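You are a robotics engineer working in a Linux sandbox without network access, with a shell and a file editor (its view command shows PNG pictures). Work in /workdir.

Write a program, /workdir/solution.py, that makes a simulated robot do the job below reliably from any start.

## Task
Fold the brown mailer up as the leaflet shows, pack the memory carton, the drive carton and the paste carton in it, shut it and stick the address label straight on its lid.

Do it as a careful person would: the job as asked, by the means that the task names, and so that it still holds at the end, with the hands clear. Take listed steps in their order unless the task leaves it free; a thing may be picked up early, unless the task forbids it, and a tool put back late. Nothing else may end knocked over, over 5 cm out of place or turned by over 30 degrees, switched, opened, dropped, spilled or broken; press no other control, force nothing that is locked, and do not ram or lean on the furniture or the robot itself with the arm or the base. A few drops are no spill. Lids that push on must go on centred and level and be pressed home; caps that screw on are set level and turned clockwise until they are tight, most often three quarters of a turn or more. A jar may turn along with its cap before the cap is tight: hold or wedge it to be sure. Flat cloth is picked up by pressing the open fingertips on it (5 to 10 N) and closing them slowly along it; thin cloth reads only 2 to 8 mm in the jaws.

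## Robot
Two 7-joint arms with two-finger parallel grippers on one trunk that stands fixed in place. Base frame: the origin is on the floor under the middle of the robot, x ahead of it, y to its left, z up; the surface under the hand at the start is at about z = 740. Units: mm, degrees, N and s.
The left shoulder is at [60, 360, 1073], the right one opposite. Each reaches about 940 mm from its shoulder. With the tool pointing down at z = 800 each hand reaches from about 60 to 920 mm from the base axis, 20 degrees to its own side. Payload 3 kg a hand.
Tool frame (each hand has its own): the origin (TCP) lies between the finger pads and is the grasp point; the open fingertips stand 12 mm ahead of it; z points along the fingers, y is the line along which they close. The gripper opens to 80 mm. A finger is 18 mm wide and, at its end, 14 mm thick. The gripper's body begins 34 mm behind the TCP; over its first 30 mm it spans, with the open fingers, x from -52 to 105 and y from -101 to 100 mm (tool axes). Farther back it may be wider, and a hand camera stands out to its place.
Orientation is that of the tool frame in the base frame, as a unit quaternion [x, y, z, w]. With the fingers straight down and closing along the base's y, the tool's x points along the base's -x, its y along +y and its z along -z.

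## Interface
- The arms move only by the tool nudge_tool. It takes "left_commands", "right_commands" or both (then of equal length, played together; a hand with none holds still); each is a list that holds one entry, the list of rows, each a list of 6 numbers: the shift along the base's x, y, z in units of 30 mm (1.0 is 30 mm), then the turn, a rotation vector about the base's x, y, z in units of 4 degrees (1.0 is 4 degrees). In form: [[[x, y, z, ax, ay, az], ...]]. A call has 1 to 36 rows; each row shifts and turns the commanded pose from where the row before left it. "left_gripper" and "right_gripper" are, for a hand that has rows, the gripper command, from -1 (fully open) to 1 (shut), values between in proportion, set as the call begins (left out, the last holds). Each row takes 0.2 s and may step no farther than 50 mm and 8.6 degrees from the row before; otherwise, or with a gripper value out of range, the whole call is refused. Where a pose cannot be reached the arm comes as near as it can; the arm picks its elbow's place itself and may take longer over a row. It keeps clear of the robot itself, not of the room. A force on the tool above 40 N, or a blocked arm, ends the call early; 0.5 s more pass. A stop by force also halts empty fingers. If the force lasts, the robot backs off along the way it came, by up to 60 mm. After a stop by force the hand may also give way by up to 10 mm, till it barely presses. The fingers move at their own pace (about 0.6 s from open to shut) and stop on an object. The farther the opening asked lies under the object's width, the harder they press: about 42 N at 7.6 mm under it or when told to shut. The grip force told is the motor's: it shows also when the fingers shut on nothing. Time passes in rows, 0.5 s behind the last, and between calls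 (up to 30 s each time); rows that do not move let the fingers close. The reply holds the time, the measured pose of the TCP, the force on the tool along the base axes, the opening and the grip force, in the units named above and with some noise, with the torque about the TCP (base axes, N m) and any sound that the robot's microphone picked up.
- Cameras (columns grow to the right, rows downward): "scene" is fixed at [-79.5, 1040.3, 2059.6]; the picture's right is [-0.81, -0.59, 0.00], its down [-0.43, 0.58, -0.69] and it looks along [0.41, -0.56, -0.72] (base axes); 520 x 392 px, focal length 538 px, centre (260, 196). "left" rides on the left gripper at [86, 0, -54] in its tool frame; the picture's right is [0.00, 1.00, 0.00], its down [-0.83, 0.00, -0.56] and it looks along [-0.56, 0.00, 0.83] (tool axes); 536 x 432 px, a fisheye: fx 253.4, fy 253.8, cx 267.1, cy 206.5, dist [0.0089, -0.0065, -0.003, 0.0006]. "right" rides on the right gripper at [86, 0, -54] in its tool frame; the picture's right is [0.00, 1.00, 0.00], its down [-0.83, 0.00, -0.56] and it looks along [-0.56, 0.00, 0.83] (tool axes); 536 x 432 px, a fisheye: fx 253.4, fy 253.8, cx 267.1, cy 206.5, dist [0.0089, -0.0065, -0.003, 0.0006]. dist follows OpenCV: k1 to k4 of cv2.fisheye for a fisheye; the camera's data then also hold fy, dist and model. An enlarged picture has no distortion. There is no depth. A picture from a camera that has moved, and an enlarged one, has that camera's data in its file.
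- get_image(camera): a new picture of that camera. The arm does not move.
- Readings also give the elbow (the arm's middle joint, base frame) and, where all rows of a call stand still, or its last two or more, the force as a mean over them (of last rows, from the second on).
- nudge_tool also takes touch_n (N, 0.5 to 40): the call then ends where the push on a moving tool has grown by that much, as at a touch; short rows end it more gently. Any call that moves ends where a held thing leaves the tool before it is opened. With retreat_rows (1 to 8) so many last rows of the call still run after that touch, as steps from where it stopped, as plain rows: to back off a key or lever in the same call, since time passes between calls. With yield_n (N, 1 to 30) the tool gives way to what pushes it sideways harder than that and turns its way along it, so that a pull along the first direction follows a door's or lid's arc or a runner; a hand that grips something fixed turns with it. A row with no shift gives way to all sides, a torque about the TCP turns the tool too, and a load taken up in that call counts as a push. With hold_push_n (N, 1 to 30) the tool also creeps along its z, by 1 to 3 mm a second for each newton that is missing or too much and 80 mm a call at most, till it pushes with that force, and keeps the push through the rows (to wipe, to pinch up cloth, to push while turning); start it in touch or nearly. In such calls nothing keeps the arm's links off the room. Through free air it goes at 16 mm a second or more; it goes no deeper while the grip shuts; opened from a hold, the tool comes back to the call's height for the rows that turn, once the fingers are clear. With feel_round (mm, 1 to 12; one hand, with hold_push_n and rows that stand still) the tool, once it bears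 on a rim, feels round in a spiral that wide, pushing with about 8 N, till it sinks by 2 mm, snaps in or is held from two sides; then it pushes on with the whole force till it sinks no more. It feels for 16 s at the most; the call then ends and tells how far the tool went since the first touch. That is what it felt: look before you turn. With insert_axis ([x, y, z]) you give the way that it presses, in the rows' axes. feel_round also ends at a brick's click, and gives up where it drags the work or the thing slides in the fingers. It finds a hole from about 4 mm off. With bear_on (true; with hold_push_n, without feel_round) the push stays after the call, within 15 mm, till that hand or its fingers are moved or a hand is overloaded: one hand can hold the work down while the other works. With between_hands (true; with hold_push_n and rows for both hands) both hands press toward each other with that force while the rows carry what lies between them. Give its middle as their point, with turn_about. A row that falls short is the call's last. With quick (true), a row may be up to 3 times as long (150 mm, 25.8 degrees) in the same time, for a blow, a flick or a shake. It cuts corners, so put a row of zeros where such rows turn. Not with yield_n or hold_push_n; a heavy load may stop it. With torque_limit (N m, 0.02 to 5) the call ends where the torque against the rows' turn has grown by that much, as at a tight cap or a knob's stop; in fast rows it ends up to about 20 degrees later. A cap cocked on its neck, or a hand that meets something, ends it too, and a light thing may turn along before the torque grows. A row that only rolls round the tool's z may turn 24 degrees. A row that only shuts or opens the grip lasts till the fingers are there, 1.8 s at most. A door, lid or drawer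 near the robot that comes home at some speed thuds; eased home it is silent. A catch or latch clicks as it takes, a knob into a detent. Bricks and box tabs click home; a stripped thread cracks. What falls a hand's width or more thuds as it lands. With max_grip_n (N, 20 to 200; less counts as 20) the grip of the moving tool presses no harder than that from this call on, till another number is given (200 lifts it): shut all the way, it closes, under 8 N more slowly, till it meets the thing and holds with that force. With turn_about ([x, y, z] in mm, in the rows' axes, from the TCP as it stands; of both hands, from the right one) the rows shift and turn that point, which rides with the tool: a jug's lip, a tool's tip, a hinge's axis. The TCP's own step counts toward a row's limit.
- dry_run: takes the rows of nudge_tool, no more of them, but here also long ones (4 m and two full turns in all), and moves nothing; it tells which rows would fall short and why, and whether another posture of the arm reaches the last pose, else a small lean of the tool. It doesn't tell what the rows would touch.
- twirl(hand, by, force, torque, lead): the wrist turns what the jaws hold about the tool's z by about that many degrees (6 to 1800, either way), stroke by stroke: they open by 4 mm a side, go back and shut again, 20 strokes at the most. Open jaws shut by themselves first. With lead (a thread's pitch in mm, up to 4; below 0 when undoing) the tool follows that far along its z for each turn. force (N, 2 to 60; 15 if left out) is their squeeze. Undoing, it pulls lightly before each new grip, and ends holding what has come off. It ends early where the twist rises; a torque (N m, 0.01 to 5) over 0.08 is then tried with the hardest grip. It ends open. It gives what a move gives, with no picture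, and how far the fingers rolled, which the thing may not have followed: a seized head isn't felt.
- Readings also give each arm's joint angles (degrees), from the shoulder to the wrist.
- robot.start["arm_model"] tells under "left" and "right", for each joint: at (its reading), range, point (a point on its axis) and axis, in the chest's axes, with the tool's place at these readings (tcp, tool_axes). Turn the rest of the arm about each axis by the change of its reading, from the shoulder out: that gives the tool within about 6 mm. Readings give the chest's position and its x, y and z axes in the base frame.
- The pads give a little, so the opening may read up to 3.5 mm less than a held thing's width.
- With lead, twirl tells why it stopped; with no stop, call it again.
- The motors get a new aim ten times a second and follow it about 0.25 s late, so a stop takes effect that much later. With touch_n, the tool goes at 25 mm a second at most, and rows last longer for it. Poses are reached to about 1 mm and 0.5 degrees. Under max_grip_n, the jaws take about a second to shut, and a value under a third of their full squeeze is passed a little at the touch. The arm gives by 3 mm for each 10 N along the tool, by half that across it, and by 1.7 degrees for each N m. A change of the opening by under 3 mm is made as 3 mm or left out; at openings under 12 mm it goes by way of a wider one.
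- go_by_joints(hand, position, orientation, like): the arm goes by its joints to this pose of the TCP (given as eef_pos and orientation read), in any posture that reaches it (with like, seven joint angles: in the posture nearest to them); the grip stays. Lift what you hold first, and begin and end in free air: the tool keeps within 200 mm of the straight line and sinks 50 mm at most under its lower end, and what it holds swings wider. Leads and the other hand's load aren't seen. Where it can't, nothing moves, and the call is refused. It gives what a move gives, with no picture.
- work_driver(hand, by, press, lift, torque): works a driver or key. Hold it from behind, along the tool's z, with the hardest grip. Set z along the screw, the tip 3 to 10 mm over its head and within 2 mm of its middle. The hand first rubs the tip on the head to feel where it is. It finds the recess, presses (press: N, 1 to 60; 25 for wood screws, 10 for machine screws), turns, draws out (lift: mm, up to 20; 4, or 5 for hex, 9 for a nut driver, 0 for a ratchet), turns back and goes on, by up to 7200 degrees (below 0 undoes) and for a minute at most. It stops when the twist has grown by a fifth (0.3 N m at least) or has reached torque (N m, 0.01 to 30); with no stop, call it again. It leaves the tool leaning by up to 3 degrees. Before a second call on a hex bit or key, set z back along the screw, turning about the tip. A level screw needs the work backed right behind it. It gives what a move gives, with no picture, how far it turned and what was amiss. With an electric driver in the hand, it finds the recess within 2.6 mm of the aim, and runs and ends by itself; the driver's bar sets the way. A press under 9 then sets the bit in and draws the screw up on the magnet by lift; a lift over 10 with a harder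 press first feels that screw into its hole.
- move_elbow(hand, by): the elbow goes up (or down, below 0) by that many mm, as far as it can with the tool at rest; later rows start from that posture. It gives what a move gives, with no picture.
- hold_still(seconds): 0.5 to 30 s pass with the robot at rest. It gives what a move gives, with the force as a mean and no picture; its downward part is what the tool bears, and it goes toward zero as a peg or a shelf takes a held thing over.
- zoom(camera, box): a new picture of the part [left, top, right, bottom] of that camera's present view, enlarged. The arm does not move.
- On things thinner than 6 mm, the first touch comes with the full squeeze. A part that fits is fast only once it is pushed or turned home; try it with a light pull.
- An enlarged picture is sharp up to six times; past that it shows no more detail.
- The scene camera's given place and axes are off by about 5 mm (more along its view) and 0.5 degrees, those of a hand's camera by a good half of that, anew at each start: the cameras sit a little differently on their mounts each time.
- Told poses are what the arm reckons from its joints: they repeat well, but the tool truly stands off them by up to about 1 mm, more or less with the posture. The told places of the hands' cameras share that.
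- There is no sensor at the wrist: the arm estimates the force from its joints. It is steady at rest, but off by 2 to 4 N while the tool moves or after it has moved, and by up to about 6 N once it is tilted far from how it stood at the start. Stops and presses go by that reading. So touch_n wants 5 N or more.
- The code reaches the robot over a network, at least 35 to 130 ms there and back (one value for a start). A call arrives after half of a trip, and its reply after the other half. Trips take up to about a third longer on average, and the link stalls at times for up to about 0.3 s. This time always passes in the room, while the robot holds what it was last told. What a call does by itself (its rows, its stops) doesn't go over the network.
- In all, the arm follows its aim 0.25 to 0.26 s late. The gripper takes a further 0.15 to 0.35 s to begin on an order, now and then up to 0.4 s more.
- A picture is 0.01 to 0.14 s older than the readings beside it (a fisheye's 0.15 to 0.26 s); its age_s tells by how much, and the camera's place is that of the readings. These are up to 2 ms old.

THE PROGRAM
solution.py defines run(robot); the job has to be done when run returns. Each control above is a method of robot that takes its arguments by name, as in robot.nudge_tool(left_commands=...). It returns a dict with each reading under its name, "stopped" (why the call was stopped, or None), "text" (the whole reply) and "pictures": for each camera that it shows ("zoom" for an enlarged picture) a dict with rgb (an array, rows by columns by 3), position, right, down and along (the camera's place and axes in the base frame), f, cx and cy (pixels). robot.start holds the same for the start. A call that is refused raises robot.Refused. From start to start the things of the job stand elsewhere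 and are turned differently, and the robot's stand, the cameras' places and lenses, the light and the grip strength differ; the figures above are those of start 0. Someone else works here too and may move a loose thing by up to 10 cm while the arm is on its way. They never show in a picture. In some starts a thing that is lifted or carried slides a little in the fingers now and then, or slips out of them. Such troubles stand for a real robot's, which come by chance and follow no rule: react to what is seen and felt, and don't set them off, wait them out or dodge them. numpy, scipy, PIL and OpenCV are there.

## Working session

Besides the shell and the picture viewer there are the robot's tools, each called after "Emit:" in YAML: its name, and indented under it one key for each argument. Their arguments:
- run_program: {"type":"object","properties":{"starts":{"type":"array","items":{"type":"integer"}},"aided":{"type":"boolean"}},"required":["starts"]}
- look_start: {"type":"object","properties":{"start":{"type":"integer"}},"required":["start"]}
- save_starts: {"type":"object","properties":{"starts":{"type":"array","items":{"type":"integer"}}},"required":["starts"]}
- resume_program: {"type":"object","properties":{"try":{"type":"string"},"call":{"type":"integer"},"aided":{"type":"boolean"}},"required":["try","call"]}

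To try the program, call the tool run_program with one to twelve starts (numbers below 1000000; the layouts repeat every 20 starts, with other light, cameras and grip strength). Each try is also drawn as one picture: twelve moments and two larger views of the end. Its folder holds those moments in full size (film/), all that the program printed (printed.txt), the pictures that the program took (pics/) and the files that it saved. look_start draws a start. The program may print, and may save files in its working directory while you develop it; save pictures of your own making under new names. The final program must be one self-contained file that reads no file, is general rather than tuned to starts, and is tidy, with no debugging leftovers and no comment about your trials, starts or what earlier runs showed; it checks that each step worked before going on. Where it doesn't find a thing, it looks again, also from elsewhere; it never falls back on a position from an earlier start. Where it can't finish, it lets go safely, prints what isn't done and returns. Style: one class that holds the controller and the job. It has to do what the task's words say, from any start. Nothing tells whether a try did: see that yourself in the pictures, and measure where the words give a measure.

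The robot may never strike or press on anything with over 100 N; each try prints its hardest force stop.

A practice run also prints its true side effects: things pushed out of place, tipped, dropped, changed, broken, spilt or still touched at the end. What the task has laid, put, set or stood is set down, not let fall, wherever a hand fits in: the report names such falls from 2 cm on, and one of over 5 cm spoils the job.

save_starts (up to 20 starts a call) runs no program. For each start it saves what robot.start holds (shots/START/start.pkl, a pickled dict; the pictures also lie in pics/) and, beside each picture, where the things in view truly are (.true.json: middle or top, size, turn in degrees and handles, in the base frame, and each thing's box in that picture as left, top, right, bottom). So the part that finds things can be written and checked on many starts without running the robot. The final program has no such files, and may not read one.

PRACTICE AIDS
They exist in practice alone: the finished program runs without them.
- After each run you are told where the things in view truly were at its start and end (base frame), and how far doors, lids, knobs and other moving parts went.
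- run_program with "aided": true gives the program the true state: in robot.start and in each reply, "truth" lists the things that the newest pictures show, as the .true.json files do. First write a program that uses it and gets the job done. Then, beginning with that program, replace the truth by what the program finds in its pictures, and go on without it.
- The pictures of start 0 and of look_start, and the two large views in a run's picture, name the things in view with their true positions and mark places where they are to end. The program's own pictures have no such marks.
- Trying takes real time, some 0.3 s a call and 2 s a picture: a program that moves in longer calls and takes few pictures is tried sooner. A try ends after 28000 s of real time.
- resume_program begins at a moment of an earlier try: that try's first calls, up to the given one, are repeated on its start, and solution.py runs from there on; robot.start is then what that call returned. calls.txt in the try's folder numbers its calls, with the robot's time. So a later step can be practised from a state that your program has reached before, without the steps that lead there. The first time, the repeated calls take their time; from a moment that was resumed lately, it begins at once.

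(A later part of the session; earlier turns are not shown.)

View /tmp/o.png

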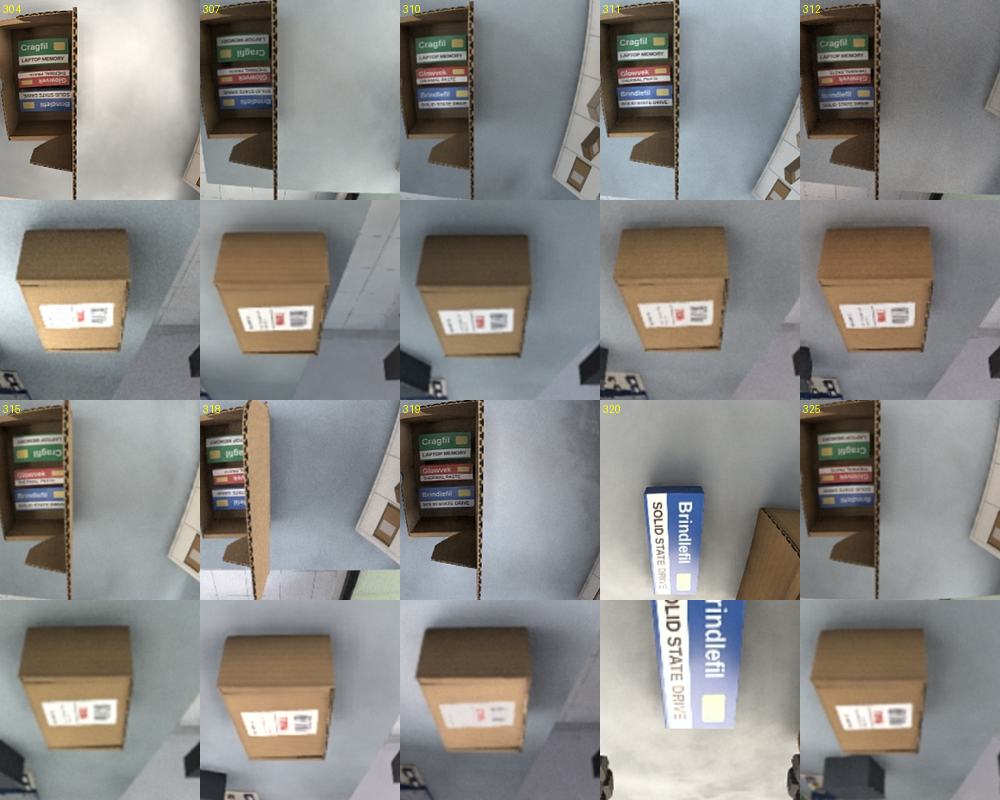

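```bash
cd /workdir; cmp solution.py v1_final.py && echo same; wc -l src/*.py; sed -n 1,420p src/d_job.py
```

```text
same
   330 src/a_head.py
    13 src/all.py
   322 src/b_see.py
   107 src/c_plan.py
   891 src/d_job.py
    11 src/hh.py
   143 src/kin.py
    44 src/mock.py
   165 src/overlay.py
    12 src/replay.py
    43 src/search.py
    23 src/t1.py
    15 src/t2.py
    17 src/t3.py
     9 src/t4.py
    21 src/t5.py
    22 src/t6.py
    28 src/t7.py
    16 src/t8.py
    15 src/walls.py
    19 src/worlds.py
    19 src/x1.py
  2285 total

    # ---- Poses on the mailer ----

    def tcp(self, point, rotation):
        return self.placed(vec(*point), self.place), turn(Z, self.place[2]) @ rotation

    def tip(self, point, rotation):
        return self.tcp(vec(*point) - TIP * rotation[:, 2], rotation)

    def along(self, direction):
        return turn(Z, self.place[2]) @ direction

    def local(self, point):
        return (point - vec(*self.place[:2], TABLE)) @ turn(Z, self.place[2])

    def pin_pose(self, u, v, lean, height):
        return self.tip((u, v, 2 * HALF + polar(lean, 9)[1] + height), downward(np.sign(v) * 90, lean))

    def flap_pose(self, flap, side, angle, under=0, gap=0, up=0):
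        """The shut fingertips at the free edge of a flap that stands at an angle, or so far under that edge."""
        (u, v), outward, length, camera, lean, aside = FLAPS[flap]
        narrow = outward == camera
        edge = polar(angle, length, -HALF) - polar(max(angle, 90 if narrow else 105), under)
        u, v = vec(u, v + (aside if under else 0)) + polar(outward, edge[0] + gap + (8 if narrow else 12.5))
        return self.tip((u, side * v, HALF + edge[1] + up), downward(side * camera, np.interp(angle, (50, 100), (0, lean))))

    def flap_axis(self, flap, side, angle):
        """From the free edge of a flap toward its crease."""
        flat, up = polar(angle)
        return -self.along(vec(*polar(side * FLAPS[flap][1], flat), up))

    def front_pose(self, side, angle, radius=57):
        out, up = polar(angle, radius)
        return self.tcp((-56.5 - out, side * 65, HALF + up), turn(Y, angle - 90) @ downward(side * 90, 15))

    def ear_pose(self, side, angle, height=40):
        """One finger of the half-open hand behind a front ear."""
        out, back = polar(angle, 38, -HALF)
        return self.tip((back - 84.5 + np.interp(angle, (75, 105), (-18, 0)), side * (104 + out), height),
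                        turn(Y, np.interp(angle, (0, 50), (9, 0))) @ downward(side * 90, np.interp(angle, (-20, 75), (-10, 12))))

    def wing_grip(self, back, wing, bend=0, radius=47):
        """The jaws on the right wing, by which the back wall is first raised."""
        lid = rising(back + bend)
        flat, up = polar(wing)
        out = -flat * Y + up * rising(back + bend + 90)
        return self.tcp(vec(56.5, -87.5, HALF) + 68 * rising(back) + 66 * lid + radius * out, frame(-out, -lid))

    def corner_pose(self, side, back, lid, away=0, slant=36, v=74, radius=93):
        """The jaws on a side edge of the lid."""
        up = rising(back + lid)
        c, s = polar(slant)
        fingers = -(c * side * Y + s * up)
        return self.tip(vec(56.5, side * v, HALF) + 68 * rising(back) + radius * up - away * fingers, frame(fingers, s * side * Y - c * up))

    def inner_grip(self, side, outer, inner, radius=52):
        """The jaws on an inner wall, given its slope and that of its outer wall."""
        v, z = vec(98, HALF) + polar(outer, 68.3) + polar(outer + (inner - outer) / 4, 6.8) + polar(inner, radius)
        return self.tcp((-6, side * v, z), turn(X, side * (inner - 90)) @ downward(180, 8))

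    def straddle_pose(self, side, opening, v, z, lean):
        """The jaws over a side wall, with the edge of the outer pad at (v, z)."""
        rotation = turn(X, -side * lean) @ downward(180, np.interp(v, (150, 215), (8, 0)))
        v, z = vec(v, z) + polar(90 - lean, TIP, opening / 2)
        return self.tcp((-6, side * v, z), rotation)

    def wing_pose(self, side, angle, radius=38, gap=0):
        """The shut fingers lie behind a wing of the upright lid."""
        rotation = frame(vec(0, *polar(15, -1)) * (1, side, 1), -Z)
        normal, out = vec(*polar(side * angle), 0), vec(*polar(side * (angle + 90)), 0)
        gap += HALF + 9 * abs(rotation[:, 0] @ normal) + 14 * abs(rotation[:, 1] @ normal)
        return self.tip(LID_HINGE + (0, side * 87, 66) + radius * out + gap * normal, rotation)

    def tuck_grip(self, tuck, away=0, lid=0):
        """The right jaws on the side edge of the tuck flap."""
        position, rotation = self.corner_pose(-1, 90, 0, away, 15, 68, 151)
        offset, bend = position - self.placed(LID_HINGE + LID_LENGTH * Z, self.place), turn(self.along(-Y), lid + tuck)
        return self.placed(LID_HINGE + LID_LENGTH * rising(90 + lid), self.place) + bend @ offset, bend @ rotation @ turn(Z, 180)

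    def fork_pose(self, lid, opening, reach=62, gap=0):
        """The right jaws astride the ridge of lid and tuck; the rear fingertip lies on the lid, so far from the ridge."""
        rotation = turn(Y, np.interp(lid, (0, 63, 70, 80), (52, -11, -9, 0))) @ downward(-90)
        point = LID_HINGE - 14 * Y + (LID_LENGTH - reach) * rising(90 + lid) + (HALF + gap) * rising(lid)
        return self.tip(point + opening / 2 * rotation[:, 1], rotation)

    # ---- Holding the mailer ----

    def planar(self, hand):
        position, rotation = self.pose(hand)
        return vec(*(position + TIP * rotation[:, 2])[:2], bearing(rotation[:, 1]))

    def hold(self, hand, by):
        self.holder, self.held_by, self.anchor = hand, by, (self.planar(hand), self.place)

    def follow(self):
        """The mailer goes where the hand that holds it goes."""
        (then, place), now = self.anchor, self.planar(self.holder)
        change = wrap(now[2] - then[2])
        self.place = vec(*(now[:2] + polar(change, *(place - then)[:2])), wrap(place[2] + change))

    def hover(self, hand, pose, height, grip, folds=()):
        """Hops to pose() and looks at the mailer from there, again and again if it has been moved."""
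        if self.postures[hand] == FROM_ABOVE and self.reading[hand + '_joint angles'][1] < 35:
            self.rest(hand)
        for _ in range(4):
            self.hop(hand, pose(), height, grip)
            if self.look(hand, folds=folds) < 12:
                return
            if self.held_by == 'pin':
                break
        raise RuntimeError('the mailer has moved')

    def away(self, hand, height=180):
        """Takes a hand to its side of the mailer, from where it sees all of it; to see the lid, it leans."""
        heading = np.clip(self.place[2], -30, 30)
        lean, grip = (20, 80) if self.folds['left wing'] > 60 else (0, None)
        position = self.placed(vec(60 if self.folds['back'] < 25 else -25, SIDE[hand] * 255, height), (*self.place[:2], heading))
        self.hop(hand, (position, downward(heading + SIDE[hand] * 90, lean)), height - 70, grip)

    def bear(self, hand):
        """Sets the push of a pinning hand to 25 N."""
        self.shift(hand, (self.force(hand) - 25 * Z) * (0.4, 0.4, 0.36), 3)

    def pin(self, hand, u, v, lean, level=0):
        """Holds the mailer down with both fingertips."""
        self.move(hand, [self.pin_pose(u, v, lean, level + 4)], 30)
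        self.move(hand, [self.pin_pose(u, v, lean, level - 9)], 4)
        self.bear(hand)
        self.hold(hand, 'pin')

    def put_pin(self, hand, u, v, lean):
        self.hover(hand, lambda: self.pin_pose(u, v, lean, 100), 100, 80)
        self.pin(hand, u, v, lean)

    def renew_hold(self):
        """A force stop makes both hands give way."""
        if self.held_by == 'pin' and self.force(self.holder)[2] < 15:
            self.aim[self.holder] = self.pose(self.holder)
            self.bear(self.holder)
            self.bear(self.holder)
        if self.held_by == 'lid' and self.force(self.holder)[2] < 7:
            self.press_down(self.holder, 16)

    def release(self, away=70):
        hand = self.holder
        if self.held_by == 'pin':
            self.follow()
            self.move(hand, [(self.pose(hand)[0] + away * Z, self.aim[hand][1])], 35)
        else:
            self.grip(hand, 44)
            self.shift(hand, -away * self.aim[hand][1][:, 2])
        self.holder = self.held_by = None

    def clamp(self, hand, what, thickest=7):
        self.grip(hand, 0)
        if not 1.2 < self.opening(hand) < thickest:
            raise RuntimeError(f'the {what} is not in the jaws')

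    # ---- Folding ----

    def loosen(self, hand, flap, side, force):
        """Pushes on the edge of a flat flap and lifts it, so that it stays open by a finger's width."""
        def pose(angle=0, gap=0, up=0):
            return self.flap_pose(flap, side, angle, 0, gap, up)

        self.move(hand, [pose(0, -14, 6)], 30)
        self.move(hand, [pose(0, -14)], 3)
        level = self.pose(hand)[0][2] - pose(up=2 * HALF)[0][2]
        self.move(hand, [pose(0, -14, 6), pose(0, 6, 6)], 10)
        for _ in range(4):
            self.renew_hold()
            low, pushing = pose(0, 6, level + 0.65), 0
            if not self.play({hand: [shifted(low, 2 * Z), low, low]}, 8):
                error = self.pose(hand)[0][2] - low[0][2]
                if abs(error) > 0.8:
                    self.shift(hand, -error / 2 * Z)
                self.push(hand, self.flap_axis(flap, side, 0), force, [low] * 7)
                self.follow()
            if not self.reading['stopped']:
                pushing = self.push(hand, self.flap_axis(flap, side, 20), force,
                                    [pose(angle) for angle in (0, 1.5, 4, 7, 10, 14, 18, 22, 26, 30, 34, 38, 42, 42, 42)])
                self.follow()
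            height = self.local(self.pose(hand)[0])[2] - 8
            clear = self.pose(hand)[0] - 7 * self.flap_axis(flap, side, 0) + 3 * Z, self.aim[hand][1]
            self.move(hand, [clear, pose(0, 0, 0.8 * height + 4), pose(0, 7, 0.4 * height + 4)])
            self.aim[hand] = self.pose(hand)[0], self.aim[hand][1]
            self.follow()
            if pushing > 3.5:
                return level
        raise RuntimeError(f'the {flap} does not come up')

    def bend(self, hand, flap, side, level, top, dwell, press=0):
        """Gets under a loosened flap and bends it far enough over for it to spring back to where it should stand."""
        def pose(angle, under=11, gap=0, up=0):
            return self.flap_pose(flap, side, angle, under, gap, up)

        low = pose(0, 0.01, 5, level + 2.5)
        self.move(hand, [low], 20)
        self.push(hand, self.flap_axis(flap, side, 0), 8, [low] * 8)
        self.push(hand, self.flap_axis(flap, side, 10), 8, [pose(angle, 10) for angle in (9, 12, 16, 21, 27, 33, 39, 45, 51, 57)])
        if self.reading['stopped']:
            raise RuntimeError(self.reading['stopped'])
        self.follow()
        self.move(hand, [pose(angle) for angle in (*range(70, top, 8), top)], 13)
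        for _ in range(3 if press else 0):
            self.push(hand, self.flap_axis(flap, side, 60), press, [self.aim[hand]] * 16)
            if not self.reading['stopped']:
                break
            self.renew_hold()
        self.wait(dwell)
        self.move(hand, [pose(angle) for angle in np.linspace(top, top / 2, 4)[1:]] + [pose(top / 2, 1, 12, 15)], 28)
        self.follow()

    def lift_flap(self, flap, side, force, top, dwell):
        hand, name = HAND[side], f'{HAND[side]} {flap}'
        self.renew_hold()
        self.hover(hand, lambda: self.flap_pose(flap, side, 0, 0, -14, 100), 100, 0, [name])
        level = self.loosen(hand, flap, side, force) if self.folds[name] < 10 else 0
        self.bend(hand, flap, side, level, top, dwell)
        self.folds[name] = 0.56 * top

    def check_fold(self, hand, name, least):
        self.away(hand)
        self.look(hand, folds=[name])
        if self.folds[name] < least:
            raise RuntimeError(f'the {name} is not folded')

    def front_is_near(self):
        """Whether the front wall lies too near the right shoulder for that arm."""
        return np.linalg.norm(self.placed(-125 * X, self.place)[:2] - SHOULDER[RIGHT]) < 340

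    def raise_front(self):
        if self.folds['front'] > 70:
            return
        facing = 1 if abs(self.place[2]) < 90 else -1
        cramped = self.gaps(self.zone([oblong(40, 140, 0, facing * 172)]), self.feeder_rim(), self.place).min() < 12
        worker, holder = (LEFT, RIGHT) if cramped or self.front_is_near() or self.place[2] < -20 else (RIGHT, LEFT)
        side = SIDE[worker] * facing
        for _ in range(3):
            self.play({holder: self.winding(holder, self.pin_pose(60, -side * 38, 20, 90)),
                       worker: self.winding(worker, self.flap_pose('front', side, 0, 0, -14, 100))}, 48, 8.5, {holder: 80, worker: 0})
            if self.look(LEFT, RIGHT) < 12:
                break
        self.pin(holder, 60, -side * 38, 20)
        if self.look(worker) > 12:
            raise RuntimeError('the mailer has moved')
        level = self.loosen(worker, 'front', side, 10) if self.folds['front'] < 10 else 0
        self.release(10)
        self.pin(holder, 120, -side * 42, 18)
        self.bend(worker, 'front', side, level, 134, 3, 26)
        self.folds['front'] = 86
        self.release(100)
        self.away(holder)
        self.check_fold(worker, 'front', 70)

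    def take_front(self, side):
        hand = HAND[side]
        if self.holder == hand:
            return
        if self.holder:
            self.release()
        self.away(HAND[-side])
        self.hover(hand, lambda: self.front_pose(side, 86, 125), 110, 44)
        self.move(hand, [self.front_pose(side, 86)])
        self.clamp(hand, 'front wall')
        self.folds['front'] = 86
        self.hold(hand, 'front')

    def slide(self, route):
        """The hand that holds the mailer slides it through the places."""
        position, rotation = self.aim[self.holder]
        poses = [(self.placed(self.local(position), place) + Z, turn(Z, place[2] - self.place[2]) @ rotation) for place in route]
        self.move(self.holder, poses[:-1] + [shifted(poses[-1], -Z)], 12, 4)
        self.follow()

    def carry_blank(self):
        self.take_front(1 if self.front_is_near() else -1)
        self.slide(self.work_place)

    def fold_front_ear(self, side):
        hand, name = HAND[side], f'{HAND[side]} front ear'
        self.take_front(-side)
        self.hover(hand, lambda: self.ear_pose(side, -32, 100), 100, 50)
        self.move(hand, [self.ear_pose(side, -32)], 30)
        self.move(hand, [self.ear_pose(side, angle) for angle in range(-10, 125, 12)], 20)
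        self.move(hand, [self.tip((-51.3, side * 69, 40), turn(Y, -3) @ downward(side * 90, 12))] * 3, 8, grip=20)
        self.wait(3)
        self.move(hand, [self.ear_pose(side, angle) for angle in (122, 100, 85)] + [self.ear_pose(side, 85, 90)], 20, grip=50)
        self.folds[name] = 87
        self.check_fold(hand, name, 60)

    def pin_beside(self, side, u):
        """The hand on one side pins the lid's root while the other one works."""
        if (self.holder, self.held_by) != (HAND[side], 'pin'):
            if self.holder:
                self.release()
            self.away(HAND[-side])
            self.put_pin(HAND[side], u, side * 58, 10)

    def fold_back_ear(self, side):
        self.pin_beside(-side, 100 if side > 0 else 135)
        self.lift_flap('back ear', side, 9, 150, 3)
        self.check_fold(HAND[side], f'{HAND[side]} back ear', 60)

    def raise_back(self):
        """Creases the back wall by way of the right wing, and ends with the right hand holding the lid upright."""
        if self.folds['back'] > 25:
            return
        if self.folds['right wing'] < 40:
            self.pin_beside(1, 135)
            self.lift_flap('wing', -1, 9, 105, 2)
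            self.check_fold(RIGHT, 'right wing', 40)
            self.release()
        self.put_pin(LEFT, 0, 200, 5)
        self.rest(RIGHT, FROM_SIDE)
        self.hover(RIGHT, lambda: self.wing_grip(0, 62, radius=95), 100, 44)
        self.move(RIGHT, [self.wing_grip(0, 62)], 20)
        self.clamp(RIGHT, 'wing')
        self.move(RIGHT, [self.wing_grip(back, np.interp(back, (0, 80), (62, 0)), min(5, back / 2))
                          for back in (5, 10, 15, 20, 28, 36, 44, 52, 60, 68, 76, 84, 91)], 25, 8.5)
        self.wait(3)
        self.move(RIGHT, [self.wing_grip(back, np.interp(back, (44, 85), (25, 0)), 2) for back in range(84, 43, -8)], 28, 8.5)
        self.folds.update({'back': 42, 'right wing': 24})
        self.grip(RIGHT, 76, 3)
        self.move(RIGHT, [self.corner_pose(-1, 42, 2, 0, 15, 124, 76), self.corner_pose(-1, 42, 2, 0, 34, 104, 88),
                          self.corner_pose(-1, 42, 2)], 20, 8)
        self.folds['right wing'] = 2
        self.stand_lid(-1)

    def stand_lid(self, side):
        """Grips the lid's corner, stands the back wall upright on the table and lets the other hand go."""
        hand = HAND[side]
        self.clamp(hand, 'lid')
        self.move(hand, [self.corner_pose(side, back, np.interp(back, (42, 60), (2, 10))) for back in range(round(self.folds['back']) + 8, 85, 8)]
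                  + [self.corner_pose(side, *LID_HOLD)], 20, 8.5)
        self.press_down(hand, 16, 10)
        self.folds.update(back=89, lid=2)
        if self.held_by == 'lid':
            self.leave_lid(-side)
            self.press_down(hand, 16)
        elif self.holder:
            self.release(100)
        self.hold(hand, 'lid')

    def leave_lid(self, side):
        """Lets go of the lid's corner, and on the way turns the wing back out of the side wall's way."""
        behind = self.corner_pose(side, 89, 1, v=122, radius=74)
        spread = shifted(behind, self.along(40 * X))
        self.grip(HAND[side], 44)
        self.move(HAND[side], [self.corner_pose(side, 89, 1, v=105, radius=100), behind, spread, spread, spread], 15)
        self.move(HAND[side], [behind, self.corner_pose(side, 89, 1, 60, v=122, radius=74)])

    def take_lid(self, side):
        """The hand on one side takes the lid's corner, if need be from the other hand."""
        hand, back, lid = HAND[side], self.folds['back'], self.folds['lid']
        if self.holder == hand:
            return
        if back < 75:
            self.take_front(-side)
        self.rest(hand, FROM_SIDE)
        if self.held_by == 'lid':
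            self.hop(hand, self.corner_pose(side, back, lid, 70), 150, 50)
        else:
            self.hover(hand, lambda: self.corner_pose(side, back, lid, 70), 150, 50 if back > 75 else 76)
        self.move(hand, [self.corner_pose(side, back, lid)], 20)
        self.stand_lid(side)

    def crease_wall(self, side):
        """Raises a side wall by its inner wall, which leaves both standing half way."""
        hand = HAND[side]
        if self.folds[f'{hand} inner'] < 35:
            self.lift_flap('inner', side, 8, 112, 1)
        self.move(hand, [self.straddle_pose(side, 45, 230, 90, 22)], 30, grip=45)
        self.move(hand, [self.straddle_pose(side, 45, 205, 24, 22), self.inner_grip(side, 2, 66)], 15)
        self.grip(hand, 20)
        self.clamp(hand, 'inner wall')
        self.folds.update({f'{hand} outer': 46, f'{hand} inner': 46})
        self.move(hand, [self.inner_grip(side, *slopes) for slopes in
                         ((12, 74), (24, 82), (35, 90), (50, 99), (60, 104), (70, 109), (80, 113), (90, 116))], 12)
        self.wait(3.5)
        self.move(hand, [self.inner_grip(side, *slopes) for slopes in ((75, 108), (60, 100), (50, 95))], 15)
        self.grip(hand, 58, 3)
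        self.move(hand, [self.inner_grip(side, 50, 95, 100)])

    def seat_wall(self, side):
        """Pinches the doubled wall, which brings its tabs over the slots, and presses them in with the palm.

        A hard pinch creases the wall; only a light one lets the inner wall slide down.
        """
        hand, pose, hard = HAND[side], self.straddle_pose(side, 9.5, 99.4, 33, 0), True
        for _ in range(7):
            pinch = [shifted(pose, rise * Z) for rise in np.linspace(-1, 3 * hard, 6)]
            if self.play({hand: pinch}, grips={hand: 0 if hard else 9.5}):
                self.play({hand: pinch[2:]})
            pose = vec(*self.pose(hand)[0][:2], pose[0][2]), pose[1]
            closed = self.opening(hand) < 12.5
            if closed and not hard:
                self.push(hand, -Z, 29, [pose] * 9)
            hard = not closed
            self.play({hand: [shifted(self.pose(hand), Z)] * 3}, grips={hand: 30})
            self.push(hand, -Z, 24, [pose] * 6)
            self.play({hand: [shifted(self.pose(hand), 5 * Z)] * 2}, grips={hand: 26})
            if self.clicks >= 2:
                return

    def fold_wall(self, side):
        hand = HAND[side]

        def jaws(opening, *path):
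            return [self.straddle_pose(side, opening, *point) for point in path]

        self.take_lid(-side)
        self.rest(hand)
        if self.folds[f'{hand} outer'] < 25:
            self.crease_wall(side)
        self.clicks = 0
        self.move(hand, jaws(58, (240, 120, 35), (215, 50, 45)), 30, grip=58)
        self.move(hand, jaws(58, (150, 38, 45)), 12)
        self.move(hand, jaws(58, (124, 44, 42), (110, 50, 34)), 10)
        self.move(hand, jaws(58, (100, 55, 25), (98.5, 52, 12)), 8)
```

```bash
cd /workdir; sed -n 420,891p src/d_job.py
```

```text
        self.move(hand, jaws(58, (100, 55, 25), (98.5, 52, 12)), 8)
        self.play({hand: jaws(40, (98.5, 46, 5), (98.5, 37, 0))}, 8, grips={hand: 40})
        self.play({hand: jaws(24, (99, 34, 0))}, 8, grips={hand: 24})
        self.seat_wall(side)
        self.play({hand: [shifted(self.pose(hand), 6 * Z)] * 3}, 4, grips={hand: 40})
        self.shift(hand, 70 * Z, 25)
        self.folds.update({f'{hand} outer': 90, f'{hand} top': 90, f'{hand} inner': 90,
                           f'{hand} front ear': 90, f'{hand} back ear': 90, 'front': 88})
        self.move(hand, [self.tcp((-25, side * 130, 140), self.aim[hand][1]), self.tcp((-10, side * 240, 150), downward(180))], 45)
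        if self.clicks < 2:
            self.folds.update({f'{hand} outer': 52, f'{hand} top': 50, f'{hand} inner': 60})
            raise RuntimeError(f'the {hand} wall has not latched')
        self.look(hand, folds=[f'{hand} outer'])
        if self.folds[f'{hand} outer'] < 70:
            raise RuntimeError(f'the {hand} wall has sprung open')
        self.folds[f'{hand} outer'] = 90

    # ---- Cartons ----

    def seek(self, hand, find, place):
        """Finds a thing near its last place, else from higher up and from elsewhere."""
        views = []
        for x, y, z in [(None, None, None), (*place[:2], 1010), (450, SIDE[hand] * 250, 1080), (650, SIDE[hand] * 250, 1050), (500, 0, 1080)]:
            if x:
                self.play({hand: [shifted(self.aim[hand], Z * max(1010 - self.aim[hand][0][2], 0))]}, 48)
                self.play({hand: self.winding(hand, (vec(min(x, 750), y, z), downward(180, -15)))}, 48, 8.5, {hand: 80})
            views = views[-1:] + [self.picture(hand)]
            found, score = find(views, place, 320 if x else 115)
            if score > 0.5:
                return found
        raise RuntimeError('a thing is not found')

    def carton_pose(self, name, place):
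        """The grip on the upper half of a carton; far from the shoulder the hand leans."""
        outward = place[:2] - SHOULDER[RIGHT]
        lean = np.interp(np.linalg.norm(outward), (REACH, REACH + 80), (0, 20))
        rotation = turn(vec(*polar(bearing(outward) - 90), 0), lean) @ self.carton_grip(place[2])
        return vec(*place[:2], TABLE + CARTONS[name][0][2] - 8) - TIP * rotation[:, 2], rotation

    @staticmethod
    def roomy(pose, up=0):
        """So far above a pose, and farther out if the right wrist would come too near its shoulder there."""
        outward = (pose[0] - WRIST * pose[1][:, 2])[:2] - SHOULDER[RIGHT]
        return shifted(pose, vec(*unit(outward) * max(NEAR - np.linalg.norm(outward), 0), up))

    def lane(self, height, rotation):
        """The way from beside the box to its front, past the upright lid."""
        return [self.roomy(self.tcp((-25, v, height), rotation)) for v in (-262, -175)]

    def round_lid(self, pose, height, grip=None):
        """Hops to a pose on the right of the mailer, by way of the lane that is clear of the upright lid."""
        start, end = self.local(self.aim[RIGHT][0]), self.local(pose[0])
        if self.folds['back'] > 25 and min(start[0], end[0]) < 160 and max(start[0], end[0]) > 0:
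            for (u, v, _), rotation in ((start, self.aim[RIGHT][1]), (end, pose[1])):
                if v > -265:
                    self.hop(RIGHT, self.roomy((self.placed(vec(u, -265, height + TIP), self.place), rotation)), height, grip)
        self.hop(RIGHT, pose, height, grip)

    def pick(self, name):
        width = CARTONS[name][0][1]

        def find(views, guess, span):
            return self.find_carton(views, name, guess, span)

        for _ in range(4):
            before = self.cartons[name]
            self.round_lid(self.roomy(self.carton_pose(name, before), 70), 78, width + 22)
            self.cartons[name] = self.seek(RIGHT, find, before)
            if np.linalg.norm(self.roomy(self.carton_pose(name, self.cartons[name]), 70)[0] - self.aim[RIGHT][0]) < 15:
                break
        pose = self.carton_pose(name, self.cartons[name])
        self.move(RIGHT, self.winding(RIGHT, shifted(pose, 22 * Z)), grip=width + 22)
        self.move(RIGHT, [pose], 8, touch_n=20)
        self.grip(RIGHT, 0, 3, max_grip_n=20)
        if abs(self.opening(RIGHT) - width + 1) > 3.5:
            raise RuntimeError(f'the {name} carton is not in the jaws')
        self.carried = name

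    def set_down(self, pose):
        self.move(RIGHT, [shifted(pose, 12 * Z)], 20)
        self.play({RIGHT: [pose]}, 5, touch_n=8)
        opening = CARTONS[self.carried][0][1] + 5
        self.carried = None
        self.grip(RIGHT, opening, max_grip_n=200)
        self.move(RIGHT, [shifted(self.aim[RIGHT], 20 * Z), self.roomy(self.aim[RIGHT], 70)], 30)

    def park(self, name, place):
        """Puts a carton where it is out of the way."""
        self.pick(name)
        (position, rotation), before = self.aim[RIGHT], self.cartons[name]
        camera = bearing(rotation[:, 0])
        change = wrap(2 * (camera + place[2] - before[2] + 110)) / 2 - 110 - camera
        pose = self.placed(position - vec(*before[:2], TABLE), (*place[:2], change)), turn(Z, change) @ rotation
        self.hop(RIGHT, shifted(pose, 30 * Z), 36)
        self.set_down(pose)
        self.cartons[name] = self.seek(RIGHT, lambda views, guess, span: self.find_carton(views, name, guess, span), place)
        if np.linalg.norm(self.cartons[name][:2] - place[:2]) > 15:
            raise RuntimeError(f'the {name} carton is not where it was put')

    def in_box(self, name):
        """Looks down into the box for the carton's colour, and takes the hand back to the lane."""
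        self.move(RIGHT, [self.tcp((-25, CARTONS[name][1], 125), downward(180, 5))], 30)
        view = self.picture(RIGHT)
        self.move(RIGHT, self.lane(125, downward(180, 5))[::-1], 48)
        spots = np.stack(np.meshgrid(np.arange(-50, 51, 4.0), np.arange(-86, 87, 4.0), [19.0]), -1).reshape(-1, 3)
        pixels = self.project(view, self.placed(spots, self.place))
        return 16 * (self.sample(view[name], pixels) * self.sample(view['seen'], pixels, 0) > 0.5).sum() > 400

    def pack(self, name):
        _, v, roll = CARTONS[name]
        rotation = turn(X, roll) @ downward(180, 5)
        if self.holder:
            self.release()
        if self.postures[LEFT] != FROM_SIDE:
            self.rest(LEFT, FROM_SIDE)
        self.move(LEFT, [self.tcp((40, 260, 230), downward(90, 45))], 40, 8)
        self.rest(RIGHT)
        if self.packing == name:
            lane = self.lane(125, downward(180, 5))
            self.round_lid(lane[0], 113)
            self.move(RIGHT, lane, 48)
            if self.in_box(name):
                return
        self.pick(name)
        self.packing = name
        self.round_lid(self.lane(50, rotation)[0], 36)
        self.move(RIGHT, self.lane(112, rotation)[:1], 35)
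        self.look(LEFT, RIGHT)
        self.move(RIGHT, [*self.lane(112, rotation), self.tcp((-25, v, 112), rotation)], 35)
        if self.look(RIGHT) > 12:
            raise RuntimeError('the mailer has moved')
        self.move(RIGHT, [self.tcp((-4, v, 112), rotation), self.tip((-1, v, 85), rotation), self.tip((-1, v, 55), rotation)], 20)
        self.set_down(self.tip((3.5, v, 27.5), rotation))
        if not self.in_box(name):
            raise RuntimeError(f'the {name} carton is not in the box')

    # ---- Shutting ----

    def carry_box(self):
        """Slides the packed box by its right wall."""
        goal = self.box_place()
        if self.distance(self.place, goal) > 25:
            self.hover(RIGHT, lambda: shifted(self.straddle_pose(-1, 36, 112.6, 110, 0), self.along(-20 * X)), 110, 36)
            self.move(RIGHT, [self.straddle_pose(-1, 36, 112.6, z, 0) for z in (90, 50)], 20)
            self.clamp(RIGHT, 'side wall', 14)
            self.hold(RIGHT, 'wall')
            self.slide(self.route(goal, (0, 0)))
            self.release()

    def fold_wing(self, side):
        """One hand holds the upright lid by the top of its tuck flap, near the wing that the other one folds."""
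        hand, other, name = HAND[side], HAND[-side], f'{HAND[side]} wing'

        def top(height, u=0):
            return self.tcp(LID_HINGE + (u, side * 35, height), downward(-side * 90))

        self.rest(other, HIGH_ELBOW)
        self.rest(hand, FROM_SIDE)
        self.hover(other, lambda: top(225, -55), 280, 60)
        self.move(other, [top(220), top(160)], 20)
        self.clamp(other, 'tuck flap')
        self.hold(other, 'tuck')
        self.move(hand, [shifted(self.wing_pose(side, 0, 130, 20), 70 * Z), shifted(self.wing_pose(side, 0, 60, 20), 45 * Z)], 45, 8.5, 0)
        self.move(hand, [self.wing_pose(side, 0, gap=20)] + [self.wing_pose(side, angle) for angle in range(0, 91, 15)], 20)
        self.move(hand, [self.wing_pose(side, angle) for angle in range(104, 161, 14)], 12)
        self.wait(2)
        self.move(hand, [self.wing_pose(side, angle) for angle in (140, 120, 100, 85)]
                  + [shifted(self.wing_pose(side, 85, gap=gap), up * Z) for gap, up in ((25, 0), (40, 32), (90, 32))])
        self.folds[name] = 88
        self.release()
        self.look(LEFT, RIGHT, folds=[name])
        if self.folds[name] < 65:
            raise RuntimeError(f'the {name} is not folded')

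    def side_view(self):
        """From where the left camera sees how the lid and its tuck flap stand."""
        return self.tcp((20, 230, 170), downward(90, 60))

    def pin_box(self):
        """The left fingertips come in from the side and hold the box down by the top of its wall."""
        self.rest(LEFT, FROM_SIDE)
        self.hover(LEFT, self.side_view, 150, 80, ['lid', 'tuck'] if self.folds['tuck'] else [])
        self.move(LEFT, [self.pin_pose(-36, 130, 55, 88)], 35, grip=0)
        self.pin(LEFT, -36, 90, 55, 68.3)

    def crease_tuck(self):
        """Stands the lid upright by its tuck flap, and bends the flap so far that it stays half way over."""
        lid, tuck = self.folds['lid'], self.folds['tuck']
        self.move(RIGHT, [self.tuck_grip(tuck, 70, lid)], 30, grip=40)
        self.move(RIGHT, [self.tuck_grip(tuck, 0, lid)], 20)
        self.clamp(RIGHT, 'tuck flap')
        if lid > 12:
            self.move(RIGHT, [self.tuck_grip(tuck, 0, angle) for angle in np.linspace(lid, -lid / 2, 12)], 12)
            self.wait(3)
        self.move(RIGHT, [self.tuck_grip(tuck)], 8)
        self.push(RIGHT, -Z, 12, [self.tuck_grip(angle) for angle in (*[tuck] * 4, *range(round(tuck), 86, 5), *[86] * 12)])
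        self.clamp(RIGHT, 'tuck flap')
        self.move(RIGHT, [self.tuck_grip(angle) for angle in (78, 70, 62, 54)])
        self.folds.update(lid=4, tuck=52)
        self.grip(RIGHT, 30)
        self.move(RIGHT, [self.tuck_grip(54, 110)], 30)

    def tuck_in(self):
        """Takes lid and tuck flap between the open fingers and swings them down, the flap drawn in past the front wall."""
        self.rest(RIGHT, CAMERA_UP)
        self.pin_box()
        self.crease_tuck()
        self.rest(RIGHT, HIGH_ELBOW)
        self.hop(RIGHT, self.fork_pose(4, 64, 0, 15), 270, 64)
        self.move(RIGHT, [self.fork_pose(4, 64, 10, 8), self.fork_pose(4, 64, 30, 3), self.fork_pose(4, 64, 62, -2)], 5)
        self.release(20)
        self.move(LEFT, [self.side_view()], 40, grip=80)
        self.folds.update(lid=6, tuck=105)
        self.look(LEFT, folds=['lid', 'tuck'])
        if self.folds['tuck'] < 84:
            raise RuntimeError('the tuck flap is not bent far enough')
        self.move(RIGHT, [self.fork_pose(4, 64)], 4)
        self.move(RIGHT, [self.fork_pose(angle, 64) for angle in np.linspace(4, 40, 6)], 10, 4)
        self.move(RIGHT, [self.fork_pose(42, 54)] * 3, grip=54)
        self.move(RIGHT, [self.fork_pose(angle, 54) for angle in np.linspace(42, 64, 5)], 8, 4)
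        self.move(RIGHT, [self.fork_pose(angle, 60) for angle in (65, 67, 69, 71)], grip=60)
        self.move(RIGHT, [self.fork_pose(72, 70), self.fork_pose(73, 80), self.fork_pose(74, 80)], grip=80)
        self.move(RIGHT, [self.fork_pose(angle, 80) for angle in (80, 85, 88)], 4)
        self.move(RIGHT, [shifted(self.aim[RIGHT], 40 * Z), shifted(self.aim[RIGHT], 150 * Z)])
        self.folds.update(lid=80, tuck=98)
        self.away(LEFT, 220)
        self.look(LEFT, folds=['lid', 'tuck'])
        if not self.is_tucked():
            raise RuntimeError('the tuck flap is not in the box')

    def is_tucked(self):
        return self.folds['lid'] > 62 and self.folds['tuck'] > 75

    def shut_lid(self):
        if not self.is_tucked():
            self.tuck_in()
        self.hop(RIGHT, self.tcp((-32, 0, 130), downward(-90)), 110, 0)
        self.move(RIGHT, [self.tcp((-32, 0, 88), downward(-90))], 8)
        self.press_down(RIGHT, 18, 15)
        home = self.local(self.pose(RIGHT)[0])[2] < 84
        self.move(RIGHT, [shifted(self.pose(RIGHT), 80 * Z)])
        self.folds.update(lid=91, tuck=88)
        if not (home and self.lid_is_shut()):
            raise RuntimeError('the lid is not shut')

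    def lid_is_shut(self):
        for hand in SIDE:
            self.away(hand, 220)
        self.look(LEFT, RIGHT, folds=['lid', 'tuck'])
        return self.is_tucked() and self.folds['lid'] > 86

    # ---- Label ----

    @staticmethod
    def slanted(heading, tip, pitch):
        """The jaws open up and down and point along the heading, down by the pitch."""
        rotation = turn(Z, heading) @ frame(rising(-pitch), Y)
        return tip - TIP * rotation[:, 2], rotation

    def take_label(self):
        """The lower finger lifts the label's free end before the jaws shut, which would else push it along the feeder."""
        def find(views, guess, span):
            return self.find_label(views, guess, (span, span, 60 if span < 200 else 175))

        def pose(forward, up):
            return self.slanted(self.label[2], self.placed(vec(forward - 42.5, 0, LABEL_HEIGHT + up), self.label), 40)

        self.rest(LEFT, HIGH_ELBOW)
        for _ in range(4):
            before = self.label
            self.hop(LEFT, (self.placed(vec(0, 0, LABEL_HEIGHT + 110), before), downward(before[2] + 180)), 170, 80)
            self.label = self.seek(LEFT, find, before)
            if self.distance(before, self.label) < 15:
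                break
        path = [pose(*point) for point in ((-30, 130), (-28, 70), (-25, -2), (16.5, -2), (34, 70), (20, 140))]
        (start, rotation), end = path[-1], self.label_pose(LABEL_PITCH, LABEL_PITCH, 110)
        onward = [(start + share * (end[0] - start), turn(Z, share * wrap(self.place[2] - self.label[2])) @ rotation)
                  for share in (0.2, 0.4, 0.6, 0.8)]
        self.swing(LEFT, path[0], self.posture_for(LEFT, [*path, *onward, end, self.label_pose(0, 0)]))
        self.move(LEFT, [pose(-25, -2)], grip=28)
        self.move(LEFT, [pose(16.5, -2)], 10)
        self.move(LEFT, [pose(16.5, 11)], 3)
        self.grip(LEFT, 0, 5)
        self.move(LEFT, [pose(20, 25), pose(28, 50), pose(34, 70)], 6)
        self.move(LEFT, path[-1:])
        self.carried = 'label'

    def label_pose(self, end, middle, up=0, slip=(0, 0, 0)):
        """The left hand's pose when the label's free third and its middle third slope by so much.

        The slip tells how the label sits in the jaws: shifted to the camera's side, farther out, and turned.
        """
        u, z = vec(42.5, 70.4 + up) + polar(180 - end, 28.3) + polar(180 - middle, 28.3) + polar(180 - LABEL_PITCH, 21.5)
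        position, rotation = self.slanted(self.place[2], self.placed(vec(u, LABEL_V, z), self.place), LABEL_PITCH)
        turned = rotation @ turn(Y, -slip[2])
        return position + TIP * rotation[:, 2] - turned @ (slip[0], 0, slip[1] + TIP), turned

    def label_slip(self):
        """Measures with the right camera how the label sits in the left jaws."""
        position, rotation = self.pose(LEFT)
        face = self.outline([(x, 0, z) for z, x in oblong(-7, 78, -30, 30)], 3)

        def shape(values, view):
            hanging = face @ (turn(Y, values[2]) @ turn(X, values[3])).T + (values[0], 0, values[1] + TIP)
            return [hanging @ rotation.T + position]

        view = self.picture(RIGHT)
        view['seen'] = view['round']
        values, agree, _ = max((self.fit([view], 'light', shape, (0, 0, skew, 0), (6, 6, 10, 6)) for skew in (0, -12, 12)), key=lambda fit: fit[1])
        if agree < 0.4:
            self.carried = None
            raise RuntimeError('the label is not in the jaws')
        return values[:3]

    def dab_pose(self, u, up, lean):
        rotation = downward(-20 if lean else 0, lean)
        return self.tip(vec(u, LABEL_V, 70.2 + up) - (9 if lean else 0) * rotation[:, 0], rotation)

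    def stick_label(self):
        """Lays the label's free end on the lid, holds it there while the jaws let go, and presses it all down."""
        if not self.carried:
            self.take_label()
        self.rest(RIGHT, HIGH_ELBOW)
        self.move(LEFT, [self.label_pose(LABEL_PITCH, LABEL_PITCH, 110)], 30)
        self.move(RIGHT, [self.tcp((100, -260, 220), downward(-45, 20))], 45, 8.5, 80)
        self.look(RIGHT)
        self.move(LEFT, [self.label_pose(LABEL_PITCH + 5, LABEL_PITCH + 3, 25)], 20)
        self.move(RIGHT, [self.tcp((165, -200, 190), downward(-30, 20)), self.tcp((165, -60, 190), downward(-15, 20))], 40, 8.5)
        self.look(RIGHT)
        slip = self.label_slip()
        self.move(LEFT, [self.label_pose(LABEL_PITCH + 5, LABEL_PITCH + 3, up, slip) for up in (15, 0)]
                  + [self.label_pose(LABEL_PITCH * (1 - share), LABEL_PITCH * (1 - share / 1.5), 0, slip) for share in np.linspace(0, 1, 6)], 5)
        self.move(LEFT, [self.label_pose(0, 8, 0, slip), self.label_pose(0, 0, 0, slip)], 3)
        self.move(RIGHT, [self.dab_pose(70, 45, 50), self.dab_pose(30, 14, 50), self.dab_pose(8, 3, 50)], 15, grip=0)
        self.press_down(RIGHT, 12, 7)
        self.carried = None
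        upper = self.aim[LEFT][1][:, 1] * np.sign(self.aim[LEFT][1][2, 1])
        self.move(LEFT, [shifted(self.aim[LEFT], upper * rise) for rise in (3, 7, 7)], grip=14)
        self.shift(LEFT, self.along(-21 * X), 2)
        self.shift(LEFT, self.along(vec(-30, 0, 10)), 6)
        self.shift(LEFT, self.along(vec(0, 200, 60)), 40)
        self.move(RIGHT, [shifted(self.pose(RIGHT), 30 * Z), self.dab_pose(30, 40, 0)], spin=8)
        for u in (30, 1, -28):
            self.move(RIGHT, [self.dab_pose(u, 20, 0), self.dab_pose(u, u / 40, 0)], 8)
            self.press_down(RIGHT, 10, 6)
            self.aim[RIGHT] = self.pose(RIGHT)
            self.shift(RIGHT, 20 * Z)
        self.shift(RIGHT, 110 * Z)

    def check_label(self):
        face = self.outline([(*p, 70.7) for p in oblong(-42.5, 42.5, -30, 30)], 3)
        if not self.lid_is_shut():
            self.shut_lid()
        values, agree, _ = self.fit([self.picture(hand) for hand in SIDE], 'light', lambda values, view: [self.placed(face, values)],
                                    (*self.placed(vec(0, LABEL_V, 0), self.place)[:2], self.place[2]), (8, 8, 8))
        if agree < 0.6 or abs(wrap(values[2] - self.place[2])) > 5:
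            raise RuntimeError('the label is not seen straight on the lid')

    # ---- The job ----

    def view_from(self, centre, x, y, z, camera, lean=0):
        """Views from both hands, which stand on either side of a point."""
        self.play({hand: self.winding(hand, (vec(centre[0] + x, centre[1] + side * y, z), downward(side * camera, lean)))
                   for side, hand in HAND.items()}, 48, 8.5, dict.fromkeys(SIDE, 80))
        return [self.picture(hand) for hand in SIDE]

    def survey(self):
        """Finds the blank, the cartons, the label and the free part of the table."""
        for x, z in ((480, 1080), (620, 1080), (380, 1050)):
            views = self.view_from((0, 0), x, 200, z, 180, -15)
            place, score = self.find_mailer(views, (500, 50, 0), (260, 330, 175))
            if score > 0.5:
                views += self.view_from(place, 50, 170, 990, 90) + self.view_from(place, 130, 150, 960, 45)
                self.place, agree = self.calibrate(views, place)
                if agree > 0.55:
                    break
        else:
            raise RuntimeError('the mailer is not found')
        self.label, score = self.find_label(views[0::2], (620, self.place[1] + 300, 0), (280, 300, 60))
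        if score < 0.5:
            self.label = self.seek(LEFT, lambda views, guess, span: self.find_label(views, guess, (span, span, 175)), self.label)
        self.rest(LEFT)
        for name in CARTONS:
            place, score = self.find_carton(views[1::2], name, (540, self.place[1] - 230, 0), 330)
            self.cartons[name] = place if score > 0.5 else \
                self.seek(RIGHT, lambda views, guess, span: self.find_carton(views, name, guess, span), place)
        self.map_table(views)

    def let_go(self, for_good=True):
        """Puts down a carton, opens the jaws and takes the hands up and aside. Between tries, lid and label stay held."""
        if self.carried in CARTONS and self.opening(RIGHT) > 10:
            self.aim[RIGHT] = self.pose(RIGHT)
            self.round_lid(shifted(self.carton_pose(self.carried, self.cartons[self.carried]), 30 * Z), 100)
            self.set_down(self.carton_pose(self.carried, self.cartons[self.carried]))
        if for_good or self.carried in CARTONS:
            self.carried = None
        if for_good or self.held_by != 'lid' or not 1.2 < self.opening(self.holder) < 7:
            self.holder = self.held_by = None
        free = [hand for hand in SIDE if hand != self.holder and not (hand == LEFT and self.carried)]
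        for hand in free:
            self.aim[hand] = self.pose(hand)
            self.play({hand: [self.aim[hand]] * 3}, grips={hand: min(self.opening(hand) + 26, 80)}, max_grip_n=200)
            self.play({hand: [shifted(self.pose(hand), -80 * self.aim[hand][1][:, 2])]})
        for hand in free:
            self.rest(hand)
        return free

    def recover(self, folds):
        free = self.let_go(for_good=False)
        if self.place is not None:
            for hand in free:
                self.away(hand, 230)
            self.look(*free, folds=folds)

    def attempt(self, what, step, *arguments, folds=(), tries=3):
        """Does a step; when it fails, steps back, looks at the folds that it concerns and tries again."""
        for count in range(1, tries + 1):
            try:
                if count > 1:
                    self.recover(folds)
                return step(*arguments)
            except (RuntimeError, ValueError, IndexError) as error:
                if count == tries:
                    raise RuntimeError(f'{what}: {error}') from None
                print(f'Trying again to {what}: {error}')

    def make_room(self):
        route, parks = self.plan()
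        for name, place in parks.items():
            self.rest(RIGHT)
            self.attempt(f'move the {name} carton aside', self.park, name, place)
        self.work_place = route
        self.rest(RIGHT)

    def steps(self):
        yield 'find the things', self.survey, (), ()
        yield 'make room', self.make_room, (), ()
        yield 'raise the front wall', self.raise_front, (), ['front']
        yield 'slide the blank to where there is room', self.carry_blank, (), ['front']
        for side, name in HAND.items():
            yield f'fold the {name} front ear', self.fold_front_ear, (side,), [f'{name} front ear']
        for side, name in HAND.items():
            yield f'fold the {name} back ear', self.fold_back_ear, (side,), [f'{name} back ear']
        yield 'raise the back wall', self.raise_back, (), ['back', 'right wing']
        for side, name in HAND.items():
            yield f'fold the {name} wall', self.fold_wall, (side,), ()
        for name in CARTONS:
            yield f'pack the {name} carton', self.pack, (name,), ()
        yield 'slide the box within reach of both arms', self.carry_box, (), ()
        for side, name in HAND.items():
            yield f'fold the {name} wing', self.fold_wing, (side,), [f'{name} wing']
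        yield 'shut the lid', self.shut_lid, (), ['lid', 'tuck']
        yield 'stick the label on', self.stick_label, (), ()
        yield 'check the label', self.check_label, (), ()

    def work(self):
        steps = list(self.steps())
        for index, (what, step, arguments, folds) in enumerate(steps):
            try:
                self.attempt(what, step, *arguments, folds=folds)
            except RuntimeError as error:
                print(f'Gave up: {error}. Not done: ' + '; '.join(entry[0] for entry in steps[index:]) + '.')
                try:
                    self.let_go()
                except RuntimeError as error:
                    print(f'The hands could not be cleared: {error}')
                return
        print('The mailer is folded, packed, shut and labelled.')


def run(robot):
    MailerJob(robot).work()
```

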